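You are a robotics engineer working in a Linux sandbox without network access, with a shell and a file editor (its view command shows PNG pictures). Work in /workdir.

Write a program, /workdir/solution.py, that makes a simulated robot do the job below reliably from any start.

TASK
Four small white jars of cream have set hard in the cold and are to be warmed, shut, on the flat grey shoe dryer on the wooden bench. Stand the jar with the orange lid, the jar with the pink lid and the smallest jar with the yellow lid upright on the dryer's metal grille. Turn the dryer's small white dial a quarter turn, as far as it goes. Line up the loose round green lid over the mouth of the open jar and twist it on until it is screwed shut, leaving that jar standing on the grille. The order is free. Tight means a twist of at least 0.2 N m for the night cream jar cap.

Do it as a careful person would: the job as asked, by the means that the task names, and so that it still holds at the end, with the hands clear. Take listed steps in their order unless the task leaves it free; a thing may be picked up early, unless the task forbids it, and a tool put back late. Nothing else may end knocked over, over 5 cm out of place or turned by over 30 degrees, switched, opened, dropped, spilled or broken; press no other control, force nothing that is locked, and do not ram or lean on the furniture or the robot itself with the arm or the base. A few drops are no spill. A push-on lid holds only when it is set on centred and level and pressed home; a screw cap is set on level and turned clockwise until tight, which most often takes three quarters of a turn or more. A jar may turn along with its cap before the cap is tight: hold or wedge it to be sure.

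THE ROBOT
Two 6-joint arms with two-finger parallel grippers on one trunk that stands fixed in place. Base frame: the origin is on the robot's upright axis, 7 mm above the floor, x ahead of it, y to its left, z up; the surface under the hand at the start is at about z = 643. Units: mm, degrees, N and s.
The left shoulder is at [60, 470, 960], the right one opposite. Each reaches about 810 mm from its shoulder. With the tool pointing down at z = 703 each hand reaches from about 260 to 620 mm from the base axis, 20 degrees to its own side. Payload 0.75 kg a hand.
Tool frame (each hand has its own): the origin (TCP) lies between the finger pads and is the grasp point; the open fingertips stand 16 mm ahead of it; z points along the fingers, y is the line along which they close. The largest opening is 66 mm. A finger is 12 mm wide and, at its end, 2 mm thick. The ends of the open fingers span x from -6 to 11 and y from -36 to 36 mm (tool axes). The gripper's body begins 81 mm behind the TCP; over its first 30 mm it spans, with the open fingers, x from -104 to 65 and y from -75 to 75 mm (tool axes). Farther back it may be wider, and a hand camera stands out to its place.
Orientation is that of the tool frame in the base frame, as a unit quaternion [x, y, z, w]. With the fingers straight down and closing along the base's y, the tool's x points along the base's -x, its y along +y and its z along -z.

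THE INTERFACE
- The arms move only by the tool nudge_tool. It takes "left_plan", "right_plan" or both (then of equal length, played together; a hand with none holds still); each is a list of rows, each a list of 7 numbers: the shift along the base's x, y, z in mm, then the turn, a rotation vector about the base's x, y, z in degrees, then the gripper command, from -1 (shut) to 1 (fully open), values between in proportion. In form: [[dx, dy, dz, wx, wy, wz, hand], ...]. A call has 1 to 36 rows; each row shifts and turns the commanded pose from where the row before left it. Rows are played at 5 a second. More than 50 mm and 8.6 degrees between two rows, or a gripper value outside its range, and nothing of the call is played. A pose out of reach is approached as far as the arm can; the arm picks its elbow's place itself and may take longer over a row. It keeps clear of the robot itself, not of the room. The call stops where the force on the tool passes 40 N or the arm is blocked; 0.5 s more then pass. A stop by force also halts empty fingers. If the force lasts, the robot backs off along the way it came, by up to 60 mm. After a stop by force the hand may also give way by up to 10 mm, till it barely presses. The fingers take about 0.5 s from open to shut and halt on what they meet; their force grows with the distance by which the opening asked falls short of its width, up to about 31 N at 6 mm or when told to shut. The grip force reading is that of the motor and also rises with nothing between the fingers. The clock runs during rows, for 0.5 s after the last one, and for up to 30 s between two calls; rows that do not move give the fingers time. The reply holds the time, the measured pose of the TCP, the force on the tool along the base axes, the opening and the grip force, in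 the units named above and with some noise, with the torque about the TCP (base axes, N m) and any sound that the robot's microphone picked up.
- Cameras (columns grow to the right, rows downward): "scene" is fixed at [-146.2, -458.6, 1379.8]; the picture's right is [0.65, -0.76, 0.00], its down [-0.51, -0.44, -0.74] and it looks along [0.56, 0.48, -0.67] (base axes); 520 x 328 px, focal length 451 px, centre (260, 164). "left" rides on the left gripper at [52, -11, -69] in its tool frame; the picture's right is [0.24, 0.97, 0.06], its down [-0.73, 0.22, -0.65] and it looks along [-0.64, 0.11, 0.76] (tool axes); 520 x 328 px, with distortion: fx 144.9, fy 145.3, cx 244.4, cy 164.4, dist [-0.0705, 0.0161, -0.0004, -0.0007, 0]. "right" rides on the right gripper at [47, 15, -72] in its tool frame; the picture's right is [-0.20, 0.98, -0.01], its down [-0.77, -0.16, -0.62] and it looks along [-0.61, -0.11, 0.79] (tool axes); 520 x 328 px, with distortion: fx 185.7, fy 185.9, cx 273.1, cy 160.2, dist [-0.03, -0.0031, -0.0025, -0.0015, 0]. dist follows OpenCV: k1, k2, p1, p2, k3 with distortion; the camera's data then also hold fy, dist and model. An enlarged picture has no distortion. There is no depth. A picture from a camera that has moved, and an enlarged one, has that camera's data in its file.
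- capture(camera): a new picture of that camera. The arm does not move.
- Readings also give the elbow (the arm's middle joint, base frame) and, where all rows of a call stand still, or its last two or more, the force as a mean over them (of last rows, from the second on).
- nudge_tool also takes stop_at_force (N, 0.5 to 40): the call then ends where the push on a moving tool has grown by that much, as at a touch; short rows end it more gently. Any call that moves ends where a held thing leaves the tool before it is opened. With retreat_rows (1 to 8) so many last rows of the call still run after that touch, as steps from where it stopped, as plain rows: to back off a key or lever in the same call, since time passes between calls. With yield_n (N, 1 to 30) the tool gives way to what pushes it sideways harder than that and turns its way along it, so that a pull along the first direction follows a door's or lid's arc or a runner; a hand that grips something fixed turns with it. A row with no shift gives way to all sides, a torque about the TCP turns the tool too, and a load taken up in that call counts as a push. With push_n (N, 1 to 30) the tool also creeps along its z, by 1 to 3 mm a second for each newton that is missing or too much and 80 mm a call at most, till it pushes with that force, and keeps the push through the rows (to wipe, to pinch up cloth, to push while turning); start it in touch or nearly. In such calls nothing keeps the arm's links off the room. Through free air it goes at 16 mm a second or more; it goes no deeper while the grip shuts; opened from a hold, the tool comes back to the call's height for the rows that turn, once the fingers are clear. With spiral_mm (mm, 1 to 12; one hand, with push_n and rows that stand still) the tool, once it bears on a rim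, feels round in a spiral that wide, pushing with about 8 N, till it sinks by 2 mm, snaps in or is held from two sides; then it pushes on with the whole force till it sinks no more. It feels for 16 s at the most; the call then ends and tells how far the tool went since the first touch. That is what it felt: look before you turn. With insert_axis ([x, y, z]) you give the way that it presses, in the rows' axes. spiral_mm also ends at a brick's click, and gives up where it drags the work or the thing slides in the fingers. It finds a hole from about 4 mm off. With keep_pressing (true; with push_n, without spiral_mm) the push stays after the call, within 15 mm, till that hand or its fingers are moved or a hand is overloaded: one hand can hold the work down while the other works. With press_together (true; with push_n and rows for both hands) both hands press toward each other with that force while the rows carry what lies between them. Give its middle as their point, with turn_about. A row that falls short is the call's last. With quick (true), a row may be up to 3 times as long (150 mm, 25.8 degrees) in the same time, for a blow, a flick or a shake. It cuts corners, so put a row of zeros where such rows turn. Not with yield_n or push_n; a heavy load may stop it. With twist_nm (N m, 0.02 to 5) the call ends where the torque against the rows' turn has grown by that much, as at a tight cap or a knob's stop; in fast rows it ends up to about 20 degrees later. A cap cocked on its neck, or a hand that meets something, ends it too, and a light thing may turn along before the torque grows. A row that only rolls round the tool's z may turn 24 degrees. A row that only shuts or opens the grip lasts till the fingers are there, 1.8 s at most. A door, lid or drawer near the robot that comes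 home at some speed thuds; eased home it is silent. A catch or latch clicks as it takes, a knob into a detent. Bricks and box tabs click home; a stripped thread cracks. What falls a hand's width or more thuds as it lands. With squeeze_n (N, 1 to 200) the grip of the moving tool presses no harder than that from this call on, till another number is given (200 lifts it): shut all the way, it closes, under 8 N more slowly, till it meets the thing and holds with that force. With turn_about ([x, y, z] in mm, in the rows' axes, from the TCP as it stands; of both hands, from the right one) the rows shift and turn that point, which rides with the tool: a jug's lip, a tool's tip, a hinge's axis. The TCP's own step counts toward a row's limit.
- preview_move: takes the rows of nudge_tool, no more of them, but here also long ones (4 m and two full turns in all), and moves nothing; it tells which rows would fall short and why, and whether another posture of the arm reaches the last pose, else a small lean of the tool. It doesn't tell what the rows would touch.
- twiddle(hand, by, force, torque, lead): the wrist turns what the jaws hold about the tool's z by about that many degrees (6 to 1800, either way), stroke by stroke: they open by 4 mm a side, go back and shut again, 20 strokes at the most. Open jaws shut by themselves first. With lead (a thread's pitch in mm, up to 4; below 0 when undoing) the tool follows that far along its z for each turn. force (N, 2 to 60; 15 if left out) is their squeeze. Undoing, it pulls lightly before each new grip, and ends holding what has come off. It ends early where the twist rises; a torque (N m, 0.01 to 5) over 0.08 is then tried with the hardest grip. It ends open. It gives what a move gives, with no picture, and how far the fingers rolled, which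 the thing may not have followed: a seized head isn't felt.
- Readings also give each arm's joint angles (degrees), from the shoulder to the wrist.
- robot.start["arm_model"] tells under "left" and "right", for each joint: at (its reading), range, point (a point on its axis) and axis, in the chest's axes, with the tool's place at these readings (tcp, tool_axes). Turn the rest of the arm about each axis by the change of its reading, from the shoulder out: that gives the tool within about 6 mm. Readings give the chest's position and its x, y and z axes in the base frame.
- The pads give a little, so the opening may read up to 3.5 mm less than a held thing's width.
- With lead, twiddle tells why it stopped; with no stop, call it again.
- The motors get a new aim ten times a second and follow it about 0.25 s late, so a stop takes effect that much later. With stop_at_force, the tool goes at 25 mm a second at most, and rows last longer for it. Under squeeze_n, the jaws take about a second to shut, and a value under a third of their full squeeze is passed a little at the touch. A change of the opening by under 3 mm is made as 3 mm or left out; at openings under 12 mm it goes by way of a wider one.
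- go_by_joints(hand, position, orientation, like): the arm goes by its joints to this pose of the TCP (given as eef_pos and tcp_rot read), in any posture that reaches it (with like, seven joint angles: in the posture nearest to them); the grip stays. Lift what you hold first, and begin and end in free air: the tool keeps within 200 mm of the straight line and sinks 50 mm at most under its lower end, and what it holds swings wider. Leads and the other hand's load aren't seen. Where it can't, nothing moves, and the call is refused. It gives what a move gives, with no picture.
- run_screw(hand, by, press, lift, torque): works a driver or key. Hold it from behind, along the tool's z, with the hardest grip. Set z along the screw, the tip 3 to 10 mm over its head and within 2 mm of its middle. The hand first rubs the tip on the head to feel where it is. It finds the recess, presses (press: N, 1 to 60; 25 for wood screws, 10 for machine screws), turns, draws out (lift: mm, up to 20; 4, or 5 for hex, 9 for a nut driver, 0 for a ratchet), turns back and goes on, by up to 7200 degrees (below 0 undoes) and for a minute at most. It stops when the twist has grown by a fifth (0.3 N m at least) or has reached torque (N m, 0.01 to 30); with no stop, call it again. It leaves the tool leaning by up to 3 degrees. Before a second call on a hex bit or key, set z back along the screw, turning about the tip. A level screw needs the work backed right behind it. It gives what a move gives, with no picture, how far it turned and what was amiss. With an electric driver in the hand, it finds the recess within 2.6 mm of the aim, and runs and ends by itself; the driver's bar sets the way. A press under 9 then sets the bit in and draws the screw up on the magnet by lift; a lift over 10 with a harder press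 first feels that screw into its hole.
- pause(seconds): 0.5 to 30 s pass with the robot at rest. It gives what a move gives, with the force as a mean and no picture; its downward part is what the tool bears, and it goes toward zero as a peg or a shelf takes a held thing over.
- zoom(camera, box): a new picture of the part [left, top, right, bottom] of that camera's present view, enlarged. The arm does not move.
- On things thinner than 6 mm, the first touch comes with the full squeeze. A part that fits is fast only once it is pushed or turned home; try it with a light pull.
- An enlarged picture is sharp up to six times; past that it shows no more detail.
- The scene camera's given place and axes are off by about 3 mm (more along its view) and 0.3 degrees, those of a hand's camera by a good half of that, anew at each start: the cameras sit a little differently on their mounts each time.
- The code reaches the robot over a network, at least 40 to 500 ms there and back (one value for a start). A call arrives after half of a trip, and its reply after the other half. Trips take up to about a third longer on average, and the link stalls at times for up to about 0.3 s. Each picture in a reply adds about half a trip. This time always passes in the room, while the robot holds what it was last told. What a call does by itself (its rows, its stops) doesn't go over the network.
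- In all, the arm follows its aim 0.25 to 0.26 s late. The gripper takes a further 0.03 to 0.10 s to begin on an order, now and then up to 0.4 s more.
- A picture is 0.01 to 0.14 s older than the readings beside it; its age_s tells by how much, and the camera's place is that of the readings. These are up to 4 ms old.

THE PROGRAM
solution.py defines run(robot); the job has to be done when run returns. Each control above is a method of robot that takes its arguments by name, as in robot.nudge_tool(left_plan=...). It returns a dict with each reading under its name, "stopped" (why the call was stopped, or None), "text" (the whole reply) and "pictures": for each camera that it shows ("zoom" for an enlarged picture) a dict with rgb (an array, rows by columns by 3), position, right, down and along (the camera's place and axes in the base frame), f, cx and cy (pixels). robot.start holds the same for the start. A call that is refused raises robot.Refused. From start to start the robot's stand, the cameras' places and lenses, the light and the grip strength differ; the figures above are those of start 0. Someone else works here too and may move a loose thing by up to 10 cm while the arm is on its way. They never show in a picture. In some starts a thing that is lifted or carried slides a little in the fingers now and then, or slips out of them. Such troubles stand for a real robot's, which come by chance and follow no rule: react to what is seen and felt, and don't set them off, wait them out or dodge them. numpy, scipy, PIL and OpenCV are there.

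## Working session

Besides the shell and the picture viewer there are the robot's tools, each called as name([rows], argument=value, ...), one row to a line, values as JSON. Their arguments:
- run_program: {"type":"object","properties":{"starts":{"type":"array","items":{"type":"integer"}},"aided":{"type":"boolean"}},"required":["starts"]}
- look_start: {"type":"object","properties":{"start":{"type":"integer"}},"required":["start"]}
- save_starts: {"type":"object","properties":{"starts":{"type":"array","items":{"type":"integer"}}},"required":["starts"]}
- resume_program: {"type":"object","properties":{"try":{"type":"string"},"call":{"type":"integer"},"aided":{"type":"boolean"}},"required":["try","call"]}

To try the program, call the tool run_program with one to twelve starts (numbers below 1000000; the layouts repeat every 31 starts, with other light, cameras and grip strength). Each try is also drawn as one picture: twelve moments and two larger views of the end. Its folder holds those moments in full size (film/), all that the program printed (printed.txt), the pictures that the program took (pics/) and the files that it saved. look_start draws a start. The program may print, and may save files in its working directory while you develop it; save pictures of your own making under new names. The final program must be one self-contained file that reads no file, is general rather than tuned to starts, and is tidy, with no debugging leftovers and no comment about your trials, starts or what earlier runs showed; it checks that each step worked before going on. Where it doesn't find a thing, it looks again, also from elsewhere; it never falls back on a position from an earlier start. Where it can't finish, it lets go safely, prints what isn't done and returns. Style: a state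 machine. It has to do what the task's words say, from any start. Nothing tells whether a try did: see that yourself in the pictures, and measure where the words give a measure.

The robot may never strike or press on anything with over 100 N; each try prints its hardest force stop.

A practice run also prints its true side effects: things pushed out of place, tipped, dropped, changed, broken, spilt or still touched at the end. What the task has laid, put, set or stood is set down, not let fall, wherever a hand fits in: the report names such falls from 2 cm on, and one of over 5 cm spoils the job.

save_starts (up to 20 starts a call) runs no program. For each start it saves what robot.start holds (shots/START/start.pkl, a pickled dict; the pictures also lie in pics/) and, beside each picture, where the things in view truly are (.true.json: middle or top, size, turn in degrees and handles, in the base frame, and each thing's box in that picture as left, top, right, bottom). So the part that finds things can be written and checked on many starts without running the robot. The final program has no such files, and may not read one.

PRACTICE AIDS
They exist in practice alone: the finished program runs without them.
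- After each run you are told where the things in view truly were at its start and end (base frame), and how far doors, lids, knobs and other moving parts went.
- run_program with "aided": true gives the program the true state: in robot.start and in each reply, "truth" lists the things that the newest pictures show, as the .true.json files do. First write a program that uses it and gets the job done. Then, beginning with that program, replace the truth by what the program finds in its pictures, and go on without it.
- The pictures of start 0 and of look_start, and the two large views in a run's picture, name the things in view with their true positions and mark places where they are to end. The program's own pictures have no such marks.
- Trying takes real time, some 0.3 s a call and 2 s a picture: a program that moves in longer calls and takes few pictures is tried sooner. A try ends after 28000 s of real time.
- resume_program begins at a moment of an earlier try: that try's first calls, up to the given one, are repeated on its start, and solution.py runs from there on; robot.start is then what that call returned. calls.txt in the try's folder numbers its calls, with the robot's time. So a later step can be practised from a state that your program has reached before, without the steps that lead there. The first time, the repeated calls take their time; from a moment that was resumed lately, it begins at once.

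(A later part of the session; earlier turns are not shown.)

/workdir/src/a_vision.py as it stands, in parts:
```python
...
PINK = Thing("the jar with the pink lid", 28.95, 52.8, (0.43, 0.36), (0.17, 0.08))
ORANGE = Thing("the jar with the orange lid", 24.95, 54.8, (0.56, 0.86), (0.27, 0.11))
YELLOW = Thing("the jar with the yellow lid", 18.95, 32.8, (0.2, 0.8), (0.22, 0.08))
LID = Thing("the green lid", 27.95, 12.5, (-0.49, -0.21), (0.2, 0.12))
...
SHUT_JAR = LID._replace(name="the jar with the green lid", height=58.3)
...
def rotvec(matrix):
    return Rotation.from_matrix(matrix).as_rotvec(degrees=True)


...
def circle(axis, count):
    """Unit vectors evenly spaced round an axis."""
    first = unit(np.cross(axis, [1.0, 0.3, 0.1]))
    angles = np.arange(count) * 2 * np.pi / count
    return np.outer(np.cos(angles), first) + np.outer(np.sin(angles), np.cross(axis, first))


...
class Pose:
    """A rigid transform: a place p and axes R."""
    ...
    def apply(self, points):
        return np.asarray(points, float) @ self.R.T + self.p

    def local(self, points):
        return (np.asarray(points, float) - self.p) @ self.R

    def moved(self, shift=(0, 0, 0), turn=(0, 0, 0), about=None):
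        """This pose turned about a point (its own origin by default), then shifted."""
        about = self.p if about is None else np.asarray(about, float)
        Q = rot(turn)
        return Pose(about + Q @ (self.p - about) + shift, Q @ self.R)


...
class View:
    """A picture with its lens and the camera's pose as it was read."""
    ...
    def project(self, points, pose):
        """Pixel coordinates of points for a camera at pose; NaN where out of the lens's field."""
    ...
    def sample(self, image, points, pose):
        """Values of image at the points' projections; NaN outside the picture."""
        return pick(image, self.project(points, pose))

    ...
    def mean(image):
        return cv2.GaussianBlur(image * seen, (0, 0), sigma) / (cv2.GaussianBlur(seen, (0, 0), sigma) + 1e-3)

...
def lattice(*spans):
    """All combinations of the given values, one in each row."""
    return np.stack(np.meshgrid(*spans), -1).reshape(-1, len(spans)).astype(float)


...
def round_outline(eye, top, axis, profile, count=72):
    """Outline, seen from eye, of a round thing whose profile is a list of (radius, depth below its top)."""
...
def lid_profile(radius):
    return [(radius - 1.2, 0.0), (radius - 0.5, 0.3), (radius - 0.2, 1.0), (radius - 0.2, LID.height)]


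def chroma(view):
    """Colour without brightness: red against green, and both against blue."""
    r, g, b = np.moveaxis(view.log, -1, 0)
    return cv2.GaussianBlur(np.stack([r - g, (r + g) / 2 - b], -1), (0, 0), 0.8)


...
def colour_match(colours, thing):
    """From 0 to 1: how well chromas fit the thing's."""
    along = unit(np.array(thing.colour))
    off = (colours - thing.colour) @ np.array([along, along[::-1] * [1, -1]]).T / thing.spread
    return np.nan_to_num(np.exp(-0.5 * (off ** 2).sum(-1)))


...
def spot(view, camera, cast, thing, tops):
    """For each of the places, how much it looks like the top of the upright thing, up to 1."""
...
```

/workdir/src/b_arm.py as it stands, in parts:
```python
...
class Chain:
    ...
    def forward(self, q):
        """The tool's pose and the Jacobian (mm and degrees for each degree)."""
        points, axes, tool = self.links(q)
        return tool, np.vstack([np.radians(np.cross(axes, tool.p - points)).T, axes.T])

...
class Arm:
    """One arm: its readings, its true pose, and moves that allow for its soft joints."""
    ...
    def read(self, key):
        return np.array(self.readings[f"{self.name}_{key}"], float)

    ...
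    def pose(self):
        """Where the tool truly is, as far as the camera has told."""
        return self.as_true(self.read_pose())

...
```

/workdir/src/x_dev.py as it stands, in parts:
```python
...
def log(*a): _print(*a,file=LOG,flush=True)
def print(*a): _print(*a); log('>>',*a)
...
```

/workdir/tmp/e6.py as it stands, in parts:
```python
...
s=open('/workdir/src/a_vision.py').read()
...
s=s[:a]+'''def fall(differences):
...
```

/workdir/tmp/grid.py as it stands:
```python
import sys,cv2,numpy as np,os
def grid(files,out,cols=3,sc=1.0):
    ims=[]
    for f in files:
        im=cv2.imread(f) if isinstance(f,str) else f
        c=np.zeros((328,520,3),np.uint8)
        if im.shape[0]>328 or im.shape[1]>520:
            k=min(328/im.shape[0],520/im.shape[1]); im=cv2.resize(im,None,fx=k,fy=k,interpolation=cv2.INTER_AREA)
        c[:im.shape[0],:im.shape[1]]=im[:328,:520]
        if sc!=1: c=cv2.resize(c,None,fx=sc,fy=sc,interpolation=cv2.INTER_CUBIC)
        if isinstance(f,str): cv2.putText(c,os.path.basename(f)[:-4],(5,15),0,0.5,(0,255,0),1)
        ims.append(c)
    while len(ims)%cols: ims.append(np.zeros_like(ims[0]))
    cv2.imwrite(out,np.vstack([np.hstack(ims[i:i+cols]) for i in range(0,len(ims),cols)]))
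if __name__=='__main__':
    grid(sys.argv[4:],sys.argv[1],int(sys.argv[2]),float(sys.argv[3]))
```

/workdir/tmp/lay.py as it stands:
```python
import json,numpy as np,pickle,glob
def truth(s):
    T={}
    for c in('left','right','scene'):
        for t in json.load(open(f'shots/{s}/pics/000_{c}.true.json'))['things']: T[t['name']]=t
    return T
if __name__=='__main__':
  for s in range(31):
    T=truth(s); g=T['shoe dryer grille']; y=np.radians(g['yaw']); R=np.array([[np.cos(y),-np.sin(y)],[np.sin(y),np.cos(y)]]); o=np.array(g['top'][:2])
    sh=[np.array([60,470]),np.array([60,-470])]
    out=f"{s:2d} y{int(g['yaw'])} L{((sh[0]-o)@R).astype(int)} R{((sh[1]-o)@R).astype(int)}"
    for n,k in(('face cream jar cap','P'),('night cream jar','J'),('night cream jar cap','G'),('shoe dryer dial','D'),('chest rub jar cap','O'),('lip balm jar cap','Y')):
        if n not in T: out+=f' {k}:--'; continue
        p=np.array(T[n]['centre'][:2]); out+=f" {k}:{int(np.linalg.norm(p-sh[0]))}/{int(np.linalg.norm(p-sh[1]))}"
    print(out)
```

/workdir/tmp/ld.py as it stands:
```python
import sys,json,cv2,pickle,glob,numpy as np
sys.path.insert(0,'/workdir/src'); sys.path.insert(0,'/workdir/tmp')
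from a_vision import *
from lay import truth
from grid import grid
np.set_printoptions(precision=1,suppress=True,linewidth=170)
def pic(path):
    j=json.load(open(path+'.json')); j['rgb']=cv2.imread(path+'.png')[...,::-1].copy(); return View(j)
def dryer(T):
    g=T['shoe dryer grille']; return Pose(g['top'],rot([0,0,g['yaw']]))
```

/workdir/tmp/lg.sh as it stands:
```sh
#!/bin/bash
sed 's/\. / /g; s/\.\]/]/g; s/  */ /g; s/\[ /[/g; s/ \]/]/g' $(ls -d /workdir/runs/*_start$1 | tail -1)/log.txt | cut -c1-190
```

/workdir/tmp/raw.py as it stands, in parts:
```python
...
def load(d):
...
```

```bash
cd /workdir && bash tmp/lg.sh 1 | grep -A9 "== TURN_DIAL" | cut -c1-220; bash tmp/lg.sh 3 | grep "noted\|orange\|MOVED" | cut -c1-150 | head -24;  bash tmp/lg.sh 36 | grep -B3 "FAILED\|clear way" | cut -c1-150 | head -50
cat > tmp/ov.py <<'E'
# overlay: ov.py RUN TAG [name-substring] [first] [count]
from ld import *
TH={t.name:t for t in (PINK,ORANGE,YELLOW,LID,SHUT_JAR)}
ims=[]
a=sys.argv[1:]+['']*3
es=[e for r in a[0].split(',') for e in pickle.load(open(f'runs/{r}/data.pkl','rb')) if e['tag']==a[1] and a[2] in str(e['more'][:1])]
print(len(es)); i=int(a[3] or 0); es=es[i:i+int(a[4] or 8)]
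for e in es:
    v=View(e['pic']); im=np.ascontiguousarray(v.rgb[...,::-1])
    if e['tag'] in('lid','held') and e['more'][4] is not None:
        th=TH[e['more'][0]]
        for p in v.project(round_outline(v.pose.p,e['more'][4],e['more'][2],lid_profile(th.radius),36)[0],v.pose):
            if np.isfinite(p).all(): cv2.circle(im,tuple(int(x) for x in p),1,(0,0,255),-1)
    ims.append(cv2.resize(im,(390,246),interpolation=cv2.INTER_AREA))
n=min(4,len(ims)); ims+=[ims[0]*0]*(-len(ims)%n)
cv2.imwrite('tmp/g.png',np.vstack([np.hstack(ims[i:i+n]) for i in range(0,len(ims),n)]))
E
python3 tmp/ov.py 027_start1 lid yellow 2 4
```

```text
== TURN_DIAL call 407 t 544.0 cpu 12
 plan right [182 -110 63] lean 0 q [36 34 103 -2 42 -59] gap 7.0
 correct [-0.2 0.6 -0.2] [0.2 -0.4 -0.2]
 dial [0 -0 0] true 0.0
 shut 26.8 grip 12.6
 STOP call 424 stopped in row 33 (right hand): the torque grew by the amount asked; the commanded pose is now the measured one
 dial [0 -0.5 -1] true 87.8
>> the dial stands at 87 degrees
== TAKE_JAR call 430 t 586.9 cpu 12
 plan right [-7 -105 22] lean 0 q [53 58 62 -1 60 -1] gap 6.0
 noted orange[309 -123]e16 yellow[321 -21]e15 pink[-192 -120]e5 green[102 -96]e12 open[-75 -96]e5
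 measure orange FAILED true at [292.9 -125.7 4.2]
 noted greenJ[-75 -99]e2 orange[294 -117]e8 yellow[306 -12]e11 pink[-192 -120]e5
 noted greenJ[-75 -99]e2 orange[294 -117]e8 yellow[306 -12]e11 pink[-192 -120]e5
 measure orange FAILED true at [292.9 -125.7 4.2]
 noted greenJ[-75 -99]e2 orange[294 -117]e8 yellow[306 -15]e8 pink[-192 -120]e5
 noted greenJ[-75 -99]e2 orange[294 -117]e8 yellow[306 -15]e8 pink[-192 -120]e5
 measure orange FAILED true at [292.9 -125.7 4.2]
 noted greenJ[-75 -99]e2 yellow[306 -15]e8 pink[-192 -120]e5
 noted greenJ[-75 -99]e2 orange[306 -87]e40 yellow[306 -15]e8 pink[-192 -120]e5
 measure orange FAILED true at [292.9 -125.7 4.2]
 noted greenJ[-75 -99]e2 yellow[306 -12]e11 pink[-192 -120]e5
 noted greenJ[-75 -99]e2 yellow[306 -12]e11 pink[-192 -120]e5
 noted greenJ[-75 -99]e2 yellow[306 -12]e11 pink[-195 -120]e4
 noted greenJ[-75 -99]e2 yellow[306 -12]e11 pink[-195 -120]e4
 noted greenJ[-75 -99]e2 yellow[306 -12]e11 pink[-195 -120]e4
 noted greenJ[-75 -99]e2 yellow[306 -12]e11 pink[-195 -120]e4
 noted greenJ[-75 -99]e2 yellow[303 -9]e14 pink[-195 -120]e4
 noted greenJ[-75 -99]e2 yellow[303 -9]e14 pink[-195 -120]e4
 noted greenJ[-75 -99]e2 yellow[303 -9]e14 pink[-195 -120]e4
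>> TAKE_JAR: the jar with the orange lid is not to be seen
 noted greenJ[-75 -99]e2 orange[309 -126]e16 yellow[303 -9]e14 pink[-195 -120]e4
 measure orange FAILED true at [292.9 -125.7 4.2]
 noted greenJ[-75 -99]e2 orange[294 -117]e8 yellow[303 -9]e14 pink[-195 -120]e4
 load [4.8 0.1 5.1] [-0.2 0.2 -57] w 55.0 err [-1 -2.2 -0.8]
== SET_LID call 29 t 27.9 cpu 2
 correct [3.6 -4.1 -0] [0.3 -0.2 0.1]
 measure open FAILED true at [-79.4 -95.5 54]
--
 load [3.6 0.1 3.9] [-0.3 0 -57] w 55.0 err [-1.2 -1.1 -0.4]
== SET_LID call 60 t 61.7 cpu 3
 correct [-1.1 0.4 0.6] [0.4 -0.3 -0.3]
 measure open FAILED true at [-79.4 -95.5 54]
--
 plan left [-167 194 -21] lean 30 q [-34 63 64 -33 33 -119] gap 6.0
 correct [-1.4 -1.1 -0.4] [-0.1 0.9 0]
 fit_lid failed yellow
 measure yellow FAILED true at [296.3 -16.5 -16.8]
 noted green[90 -97]e1 orange[62 17]e1 yellow[-243 99]e551 pink[-186 -108]e3 open[-27 147]e248
 noted green[90 -97]e1 orange[62 17]e1 yellow[-243 99]e551 pink[-186 -108]e3 open[-81 -96]e1
 plan left [-243 102 -20] lean 0 q [-47 58 69 0 53 1] gap 14.0
 measure yellow FAILED true at [296.3 -16.5 -16.8]
--
 noted green[90 -97]e1 orange[62 17]e1 yellow[-210 186]e545 pink[-186 -108]e3 open[-81 -96]e1
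 plan left [-211 185 -21] lean 30 q [-50 63 64 38 37 107] gap 14.0
 fit_lid failed yellow
 measure yellow FAILED true at [296.3 -16.5 -16.8]
--
 plan left [-175 170 -21] lean 20 q [-34 65 57 -22 49 -110] gap 13.0
 correct [1.3 1.2 0.2] [0.2 0 -0.3]
 fit_lid failed yellow
 measure yellow FAILED true at [296.3 -16.5 -16.8]
--
== RECOVER call 146 t 174.6 cpu 11
== TAKE_JAR call 148 t 178.2 cpu 11
 plan left [-270 105 -20] lean 0 q [-50 59 68 1 54 1] gap 14.0
 measure yellow FAILED true at [296.3 -16.5 -16.8]
--
 plan left [-143 184 -21] lean 20 q [-33 65 58 -16 43 -135] gap 9.0
 correct [-0.6 0 0.4] [0.1 -0.3 0.3]
 fit_lid failed yellow
 measure yellow FAILED true at [296.3 -16.5 -16.8]
 noted green[90 -97]e1 orange[62 17]e1 yellow[-255 123]e568 pink[-186 -108]e3 open[-144 24]e135
 noted green[90 -97]e1 orange[62 17]e1 yellow[-255 123]e568 pink[-186 -108]e3 open[-144 24]e135
 plan left [-257 125 -20] lean 0 q [-48 63 59 0 59 41] gap 14.0
>> TAKE_JAR: there is no clear way across
--
== BRING_NEAR call 218 t 272.9 cpu 16
 plan left [-143 27 51] lean 0 q [-34 38 94 -1 48 2] gap 22.0
 correct [-1.8 -0.7 -0.6] [0.8 -0.2 -0.2]
 measure open FAILED true at [-79.4 -95.5 54]
--
 noted green[90 -97]e1 orange[62 17]e1 pink[-60 -27]e1 yellow[-264 -39]e560 open[27 99]e221
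 plan left [29 102 52] lean 8 q [-19 55 60 0 58 1] gap 23.0
15
```

View /workdir/tmp/g.png

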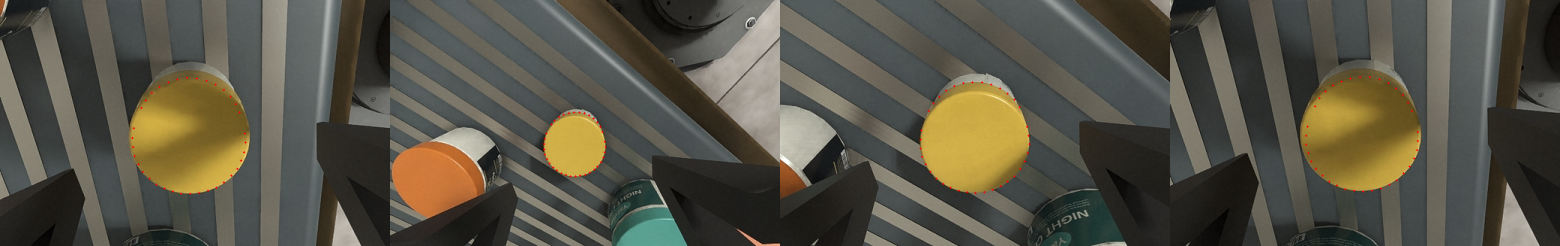

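```bash
cd /workdir && bash tmp/lg.sh 3 | grep -A6 "== TAKE_JAR" | cut -c1-150 | head -12; bash tmp/lg.sh 36 | head -12| cut -c1-150; python3 tmp/ov.py 027_start3 lid orange 0 4; cp tmp/g.png tmp/g1.png;  ls runs/027_start36/pics | head -24 | tr '\n' ' '; python3 - <<'E'
import pickle
for e in pickle.load(open('runs/027_start3/data.pkl','rb')):
    if e['tag']=='lid' and 'orange' in e['more'][0]: print(e['more'][1],e['more'][4])
E
```

```text
== TAKE_JAR call 198 t 224.0 cpu 7
 plan right [308 -120 1] lean 10 q [14 32 129 2 30 -4] gap 20.0
 measure orange FAILED true at [292.9 -125.7 4.2]
 noted greenJ[-75 -99]e2 orange[294 -117]e8 yellow[306 -12]e11 pink[-192 -120]e5
 noted greenJ[-75 -99]e2 orange[294 -117]e8 yellow[306 -12]e11 pink[-192 -120]e5
 plan right [291 -116 1] lean 10 q [23 31 131 -17 25 -41] gap 22.0
 measure orange FAILED true at [292.9 -125.7 4.2]
--
== TAKE_JAR call 286 t 312.1 cpu 11
 noted greenJ[-75 -99]e2 orange[309 -126]e16 yellow[303 -9]e14 pink[-195 -120]e4
 plan right [308 -123 1] lean 10 q [15 32 130 2 29 -4] gap 20.0
 measure orange FAILED true at [292.9 -125.7 4.2]
== SURVEY call 0 t 0 cpu 0
 noted orange[306 -126]e5 yellow[294 -18]eNone pink[-186 -108]e3 green[90 -96]e2 open[-81 -96]e1
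== FIND_LID call 12 t 11.9 cpu 1
== BRING_NEAR call 12 t 11.9 cpu 1
 plan left [-20 -57 110] lean 0 q [-15 24 106 -0 51 -0] gap 48.0
 agree -0.84 [-16.4 -17.6 1.1]
 agree 0.91 [-1.9 -3.8 1.1]
 agree -0.20 [12.6 10 1.1]
 correct [-1.9 -3.8 1.1] [-0 -0.7 -1.2]
== TAKE_LID call 16 t 15.5 cpu 2
 plan left [92 -94 26] lean 0 q [-0 40 95 -0 45 1] gap 10.0
 correct [-0.5 -0.1 0.8] [-0 0.2 0.2]
0
000_left.json 000_left.png 000_right.json 000_right.png 000_scene.json 000_scene.png 001_scene.json 001_scene.png 014_zoom.json 014_zoom.png 017_zoom.json 017_zoom.png 018_left.json 018_left.png 021_left.json 021_left.png 022_zoom.json 022_zoom.png 026_zoom.json 026_zoom.png 034_zoom.json 034_zoom.png 039_left.json 039_left.png Traceback (most recent call last):
  File "/workdir/tmp/ov.py", line 15, in <module>
    n=min(4,len(ims)); ims+=[ims[0]*0]*(-len(ims)%n)
                             ~~~^^^
IndexError: list index out of range
```

```bash
cd /workdir && ls runs/027_start3/pics/2[0-3]*.png | xargs -n1 basename | tr '\n' ' '; ls runs/027_start36/pics/0[3-9]*.png | xargs -n1 basename| tr '\n' ' '; sed -n 198,212p runs/027_start3/calls.txt | cut -c1-80; cat tmp/grid.py
```

```text
223_right.png 224_zoom.png 227_zoom.png 237_zoom.png 239_right.png 034_zoom.png 039_left.png 040_zoom.png 041_zoom.png 045_left.png 046_zoom.png 054_zoom.png 056_left.png 057_zoom.png 062_zoom.png 070_zoom.png 075_left.png 076_zoom.png 077_zoom.png 082_left.png 083_zoom.png 091_zoom.png 098_zoom.png 198 224.0 s nudge_tool
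199 225.2 s nudge_tool
200 226.1 s nudge_tool
201 227.7 s nudge_tool
202 229.1 s nudge_tool
203 230.5 s nudge_tool
204 231.7 s nudge_tool
205 232.5 s nudge_tool
206 232.5 s zoom
207 233.6 s nudge_tool
208 233.6 s capture
209 233.8 s zoom
210 237.2 s nudge_tool
211 238.0 s nudge_tool
212 238.1 s zoom
import sys,cv2,numpy as np,os
def grid(files,out,cols=3,sc=1.0):
    ims=[]
    for f in files:
        im=cv2.imread(f) if isinstance(f,str) else f
        c=np.zeros((328,520,3),np.uint8)
        if im.shape[0]>328 or im.shape[1]>520:
            k=min(328/im.shape[0],520/im.shape[1]); im=cv2.resize(im,None,fx=k,fy=k,interpolation=cv2.INTER_AREA)
        c[:im.shape[0],:im.shape[1]]=im[:328,:520]
        if sc!=1: c=cv2.resize(c,None,fx=sc,fy=sc,interpolation=cv2.INTER_CUBIC)
        if isinstance(f,str): cv2.putText(c,os.path.basename(f)[:-4],(5,15),0,0.5,(0,255,0),1)
        ims.append(c)
    while len(ims)%cols: ims.append(np.zeros_like(ims[0]))
    cv2.imwrite(out,np.vstack([np.hstack(ims[i:i+cols]) for i in range(0,len(ims),cols)]))
if __name__=='__main__':
    grid(sys.argv[4:],sys.argv[1],int(sys.argv[2]),float(sys.argv[3]))
```

```bash
cd /workdir && ls runs/027_start3/pics/*.png | wc -l;  python3 tmp/grid.py tmp/g.png 3 0.8 runs/027_start3/pics/{22[347],23[79]}*.png runs/027_start36/pics/{040,041,046,054}*.png; python3 tmp/ov.py 027_start3 note "" 0 4 >/dev/null; mv tmp/g.png tmp/g1.png; python3 tmp/grid.py tmp/g.png 4 0.75 runs/027_start36/pics/{045,046,054,056,057,062,070,076}*.png
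```

```text
136
```

View /workdir/tmp/g1.png

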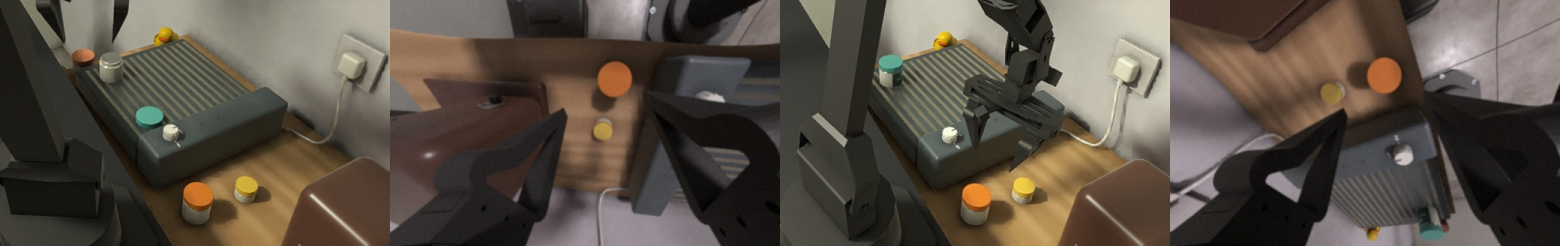

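View /workdir/tmp/g.png

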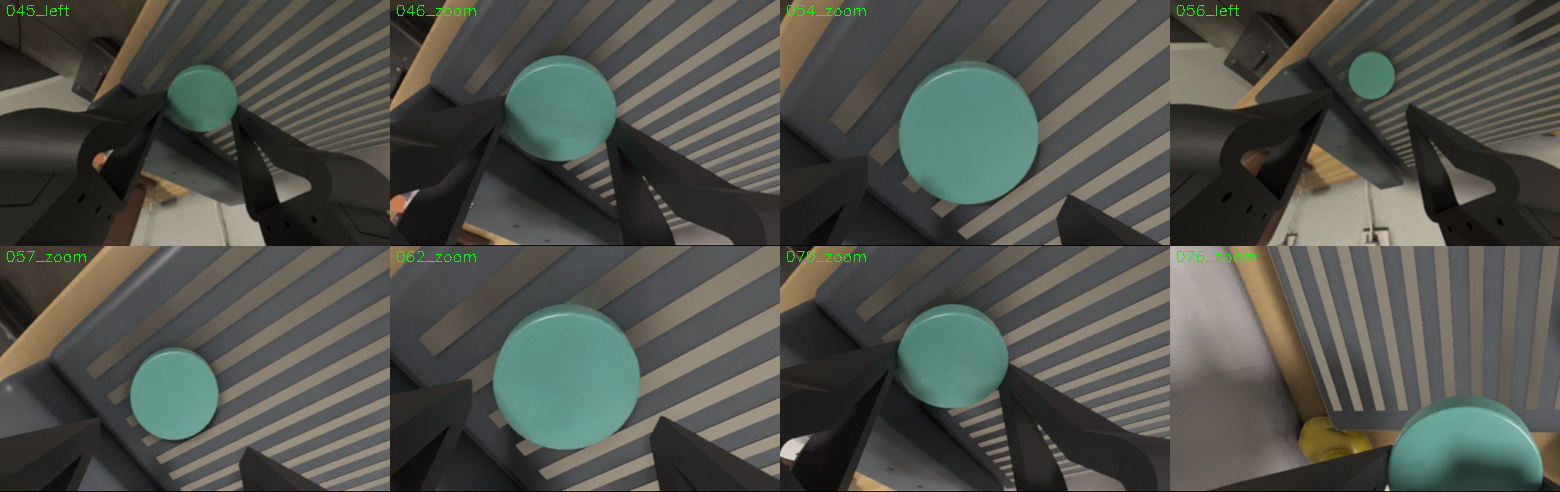

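```bash
cd /workdir && python3 tmp/grid.py tmp/g.png 3 1 runs/027_start36/pics/{039,040,075}*.png; python3 - <<'E'
import sys; sys.path.insert(0,'tmp')
from ld import *
np.set_printoptions(precision=2)
for e in [e for e in pickle.load(open('runs/027_start3/data.pkl','rb')) if e['tag']=='note'][:4]:
    v=View(e['pic']); cast=e['more'][0]
    for th,t in ((ORANGE,[295,-122,4.8]),(YELLOW,[303,-14,-17])):
        tops=np.array(t)+lattice(*[np.arange(-20,21,2.)]*2,[0]); s=spot(v,v.pose,cast,th,tops); b=tops[s.argmax()]
        c=v.sample(chroma(v),b[None],v.pose)[0]-cast
        print(th.name,s.max().round(2),b,c,cast,v.sample(v.plain,b[None],v.pose)[0]*255,colour_match(c,th).round(2))
E
```

```text
the jar with the orange lid 0.59 [ 309.  -124.     4.8] [0.54 1.12] [-0.01  0.17] [205.53 117.97  38.56] 0.29
the jar with the yellow lid 0.8 [321. -22. -17.] [0.17 0.95] [-0.01  0.17] [206.84 174.27  57.84] 0.59
the jar with the orange lid 0.94 [ 293.  -116.     4.8] [0.5  0.86] [0.05 0.04] [179.16 101.31  50.31] 0.9
the jar with the yellow lid 0.83 [305. -14. -17.] [0.15 0.69] [0.05 0.04] [178.46 145.12  73.97] 0.84
the jar with the orange lid 0.5 [ 309.  -122.     4.8] [0.51 1.1 ] [0.   0.14] [238.   140.    48.97] 0.25
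the jar with the yellow lid 0.72 [321. -22. -17.] [0.15 0.94] [0.   0.14] [233.71 200.49  69.49] 0.49
the jar with the orange lid 0.93 [ 295.  -118.     4.8] [0.5  0.85] [0.05 0.04] [185.59 106.    54.03] 0.9
the jar with the yellow lid 0.83 [307. -16. -17.] [0.18 0.67] [0.05 0.04] [140.59 110.68  58.52] 0.83
```

View /workdir/tmp/g.png

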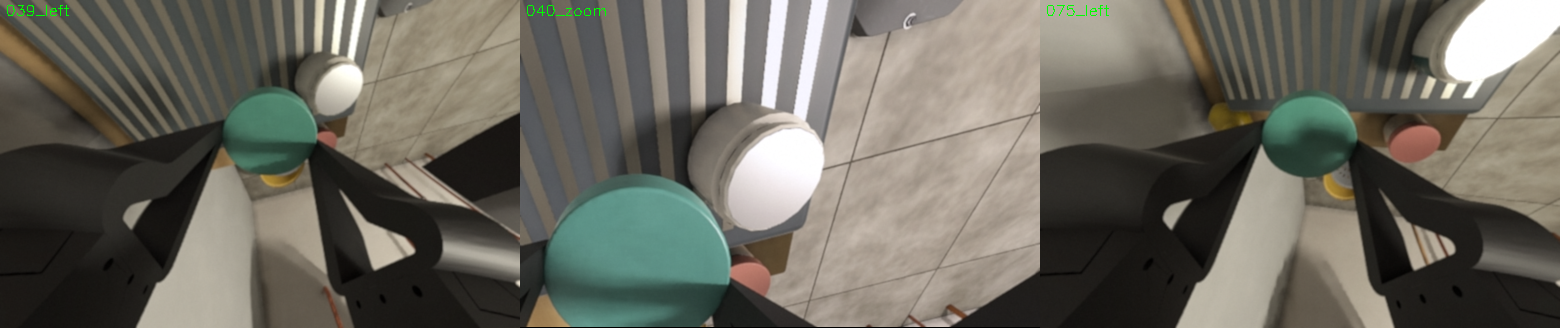

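```bash
cd /workdir && cat > tmp/awb.py <<'E'
from ld import *
import os
np.set_printoptions(precision=2)
R=[]
for d in sorted(glob.glob('runs/027*')):
    for f in sorted(glob.glob(d+'/pics/*_right.png')+glob.glob(d+'/pics/*_left.png')):
        n=int(os.path.basename(f)[:3]); z=f'{d}/pics/{n+1:03d}_zoom'
        if not os.path.exists(z+'.png'): continue
        a,b=pic(f[:-4]),pic(z)
        if np.linalg.norm(a.pose.p-b.pose.p)>2: continue
        px=lattice(np.arange(20,b.width-20,10.),np.arange(20,b.height-20,10.))
        P=b.pose.apply(np.c_[(px-b.centre)/b.f,np.ones(len(px))]*100)
        dc=np.nanmedian(b.sample(chroma(b),P,b.pose)-a.sample(chroma(a),P,a.pose),0)
        def m(v):
            r,g,bl=np.log(v.plain.mean((0,1))); return np.array([r-g,(r+g)/2-bl])
        R.append([*dc,*(m(b)-m(a))])
R=np.array(R); print(len(R)); print(R[np.argsort(R[:,1])][::6])
for i in (0,1):
    k=R[:,i]@R[:,2+i]/(R[:,2+i]@R[:,2+i]); print(k,R[:,i].std(),(R[:,i]-k*R[:,2+i]).std())
E
python3 tmp/awb.py
```

```text
81
[[ 0.01 -0.07 -0.03 -0.09]
 [ 0.01 -0.06 -0.01 -0.03]
 [ 0.01 -0.06 -0.01 -0.02]
 [ 0.02 -0.06 -0.04 -0.09]
 [ 0.02 -0.06 -0.04 -0.09]
 [-0.05 -0.01 -0.1  -0.  ]
 [-0.05 -0.01 -0.03  0.05]
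 [-0.05 -0.   -0.1  -0.01]
 [-0.05  0.   -0.13 -0.13]
 [-0.09  0.04 -0.12  0.05]
 [-0.09  0.04 -0.12  0.05]
 [ 0.01  0.07  0.08  0.19]
 [ 0.    0.11  0.07  0.29]
 [-0.05  0.12 -0.08  0.11]]
0.50449073 0.03700366 0.026439749
0.40347064 0.060779694 0.045531515
```

```bash
cd /workdir && ls runs/027_start3/pics/*.png | xargs -n1 basename | sed -n 52,72p | tr '\n' ' '; cat runs/027_start3/pics/237_zoom.json | head -c 600; python3 - <<'E'
import sys; sys.path.insert(0,'tmp')
from ld import *
import os
fs=[]
for f in sorted(glob.glob('runs/027_start3/pics/*.png')):
    j=json.load(open(f[:-4]+'.json'))
    if j['position'][1]<-330 and j['position'][2]<1000 and not '000' in f: fs.append(f)
print(fs[:6]); grid(fs[:4],'tmp/g.png',4,.75)
E
```

```text
279_zoom.png 280_left.png 284_left.png 294_right.png 299_right.png 309_left.png 320_right.png 326_zoom.png 333_zoom.png 335_right.png 336_zoom.png 339_zoom.png 341_right.png 342_zoom.png 345_zoom.png 347_right.png 348_zoom.png 352_zoom.png 357_right.png 365_left.png 375_right.png {"position": [289.2, -396.2, 842.5], "right": [-0.047, 0.9928, -0.1096], "down": [0.8953, 0.0906, 0.4361], "along": [0.4429, -0.0776, -0.8932], "f": 313.0, "cx": 213.0, "cy": 288.3, "age_s": 0.014}['runs/027_start3/pics/237_zoom.png', 'runs/027_start3/pics/239_right.png', 'runs/027_start3/pics/243_zoom.png', 'runs/027_start3/pics/245_right.png', 'runs/027_start3/pics/249_zoom.png', 'runs/027_start3/pics/251_right.png']
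```

View /workdir/tmp/g.png

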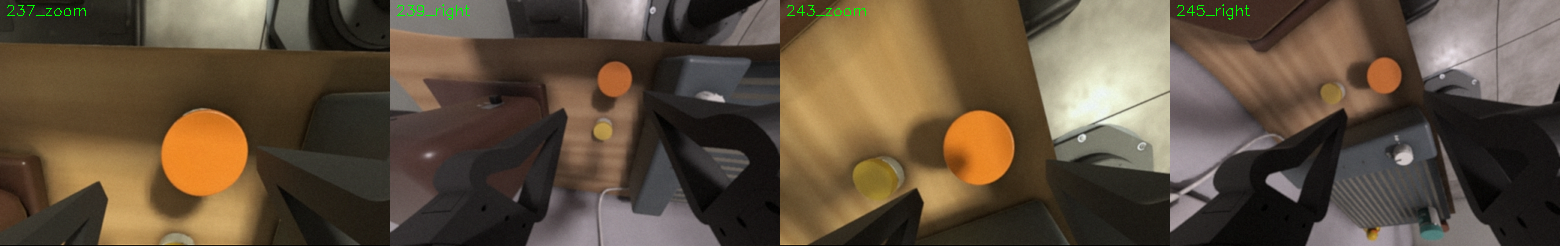

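```bash
cd /workdir && cat > tmp/jm.py <<'E'
from ld import *
exec(open('src/b_arm.py').read())
res={}
for d in sorted(x for p in sys.argv[1:] for x in glob.glob('runs/'+p)):
    S=pickle.load(open(d+'/snap.pkl','rb')); st=S['start']
    z=[pickle.loads(v) for k,v in S.items() if isinstance(k,tuple)][-1]; D=Pose(*z['dryer']); TD=dryer(S['truth0'])
    for name in('left','right'):
        arm=Arm(None,name,st); ch=arm.chain
        P=[p for p in S['poses'] if p[1]==name]; G=[p for p in P if p[0]=='grille']
        if len(G)<8: continue
        def resid(x,p,full):
            t=ch.forward(p[2]+x[:6])[0]
            if full: t=t.moved(x[6:9],x[9:12],D.p)
            return np.r_[t.p-p[3],rotvec(t.R@p[4].T)]
        W=np.array([1,1,1,3,3,3.])
        r=least_squares(lambda x: np.r_[np.concatenate([resid(x,p,1)*W for p in G]),x[:6]/2,x[6:9]/5,x[9:]/[.1,.1,.5]],np.zeros(12)); x=r.x
        e=np.array([resid(x,p,1) for p in G]); e0=np.array([resid(0*x,p,1) for p in G])
        print(d[5:],name,len(G),'dq',x[:6],'dD',x[6:],'true dD',D.p-TD.p,'\n    sd model',e.std(0),'const',e0.std(0))
        # sequential prediction of thing positions
        last=None; hist=[]
        for p in P:
            if p[0]=='grille':
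                if last is not None: pred=[(p,None)]
                hist.append(p); last=p; continue
            if p[4] is None or abs(D.local(p[4])[0])<230: continue
            rd=ch.forward(p[2])[0]; r0=ch.forward(last[2])[0]
            a=Pose(rd.p+last[3]-r0.p,last[4]@r0.R.T@rd.R).apply(p[3])-p[4]
            out=[a]
            for H in([last],hist):
                x=least_squares(lambda x: np.r_[np.concatenate([resid(x,h,1)*W for h in H]),x[:6]/2,x[6:9]/5,x[9:]/[.1,.1,.5]],np.zeros(12)).x
                out.append(ch.forward(p[2]+x[:6])[0].moved(x[6:9],x[9:12],D.p).apply(p[3])-p[4])
            print('      far thing: const',out[0],'last',out[1],'all',out[2])
E
python3 tmp/jm.py '027*' | awk '!/far/ || NR%2'
```

```text
027_start1 right 26 dq [-0.4 -0.4  0.2  1.4  0.4  0.7] dD [-2.8 -5.3  9.7 -0.   0.   0.2] true dD [-3.3 -4.  12. ] 
    sd model [0.3 0.5 0.5 0.1 0.1 0.1] const [0.8 0.7 0.4 0.1 0.2 0.2]
      far thing: const [ 0.7 -1.8  0.8] last [-2.3  0.3 -2.1] all [ 0.4 -0.3  0.2]
      far thing: const [ 0.3 -0.6  1.2] last [-0.8  0.7  0.1] all [1.1 0.8 1.5]
027_start20 right 15 dq [-1.  -0.2 -0.2  3.1  1.4  2.7] dD [ 3.6 -1.   0.1  0.1  0.1  0.2] true dD [1.  0.9 3.1] 
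    sd model [0.2 0.4 0.4 0.2 0.1 0.1] const [1.1 1.4 0.6 0.3 0.3 0.3]
      far thing: const [-3.9 -3.4  2. ] last [-5.3 -1.   1.4] all [ 0.7 -1.3  0.5]
      far thing: const [-2.  -2.   0.9] last [-2.5 -0.7  0.7] all [ 0.7 -0.6  0.9]
027_start3 right 11 dq [ 0.8  0.5  0.1 -2.1 -0.8 -0.7] dD [-1.  13.9 -5.5 -0.  -0.  -0.9] true dD [-1.5 13.4 -7.6] 
    sd model [0.3 0.5 0.3 0.2 0.1 0.1] const [1.7 0.7 0.8 0.1 0.3 0.3]
      far thing: const [10.4  2.5 -1.5] last [16.5 -1.   0.6] all [2.9 0.5 0.1]
027_start36 left 26 dq [-0.1 -0.1  0.2  0.3 -0.8 -1.6] dD [-4.6 -4.2  2.1  0.  -0.   0.2] true dD [-2.5 -3.   3.1] 
    sd model [1.1 1.  0.4 0.2 0.3 0.1] const [1.3 1.  0.4 0.2 0.4 0.1]
      far thing: const [-3.1 -1.1 -1. ] last [-4.4 -2.3 -0.3] all [-2.8 -1.4 -0.4]
```

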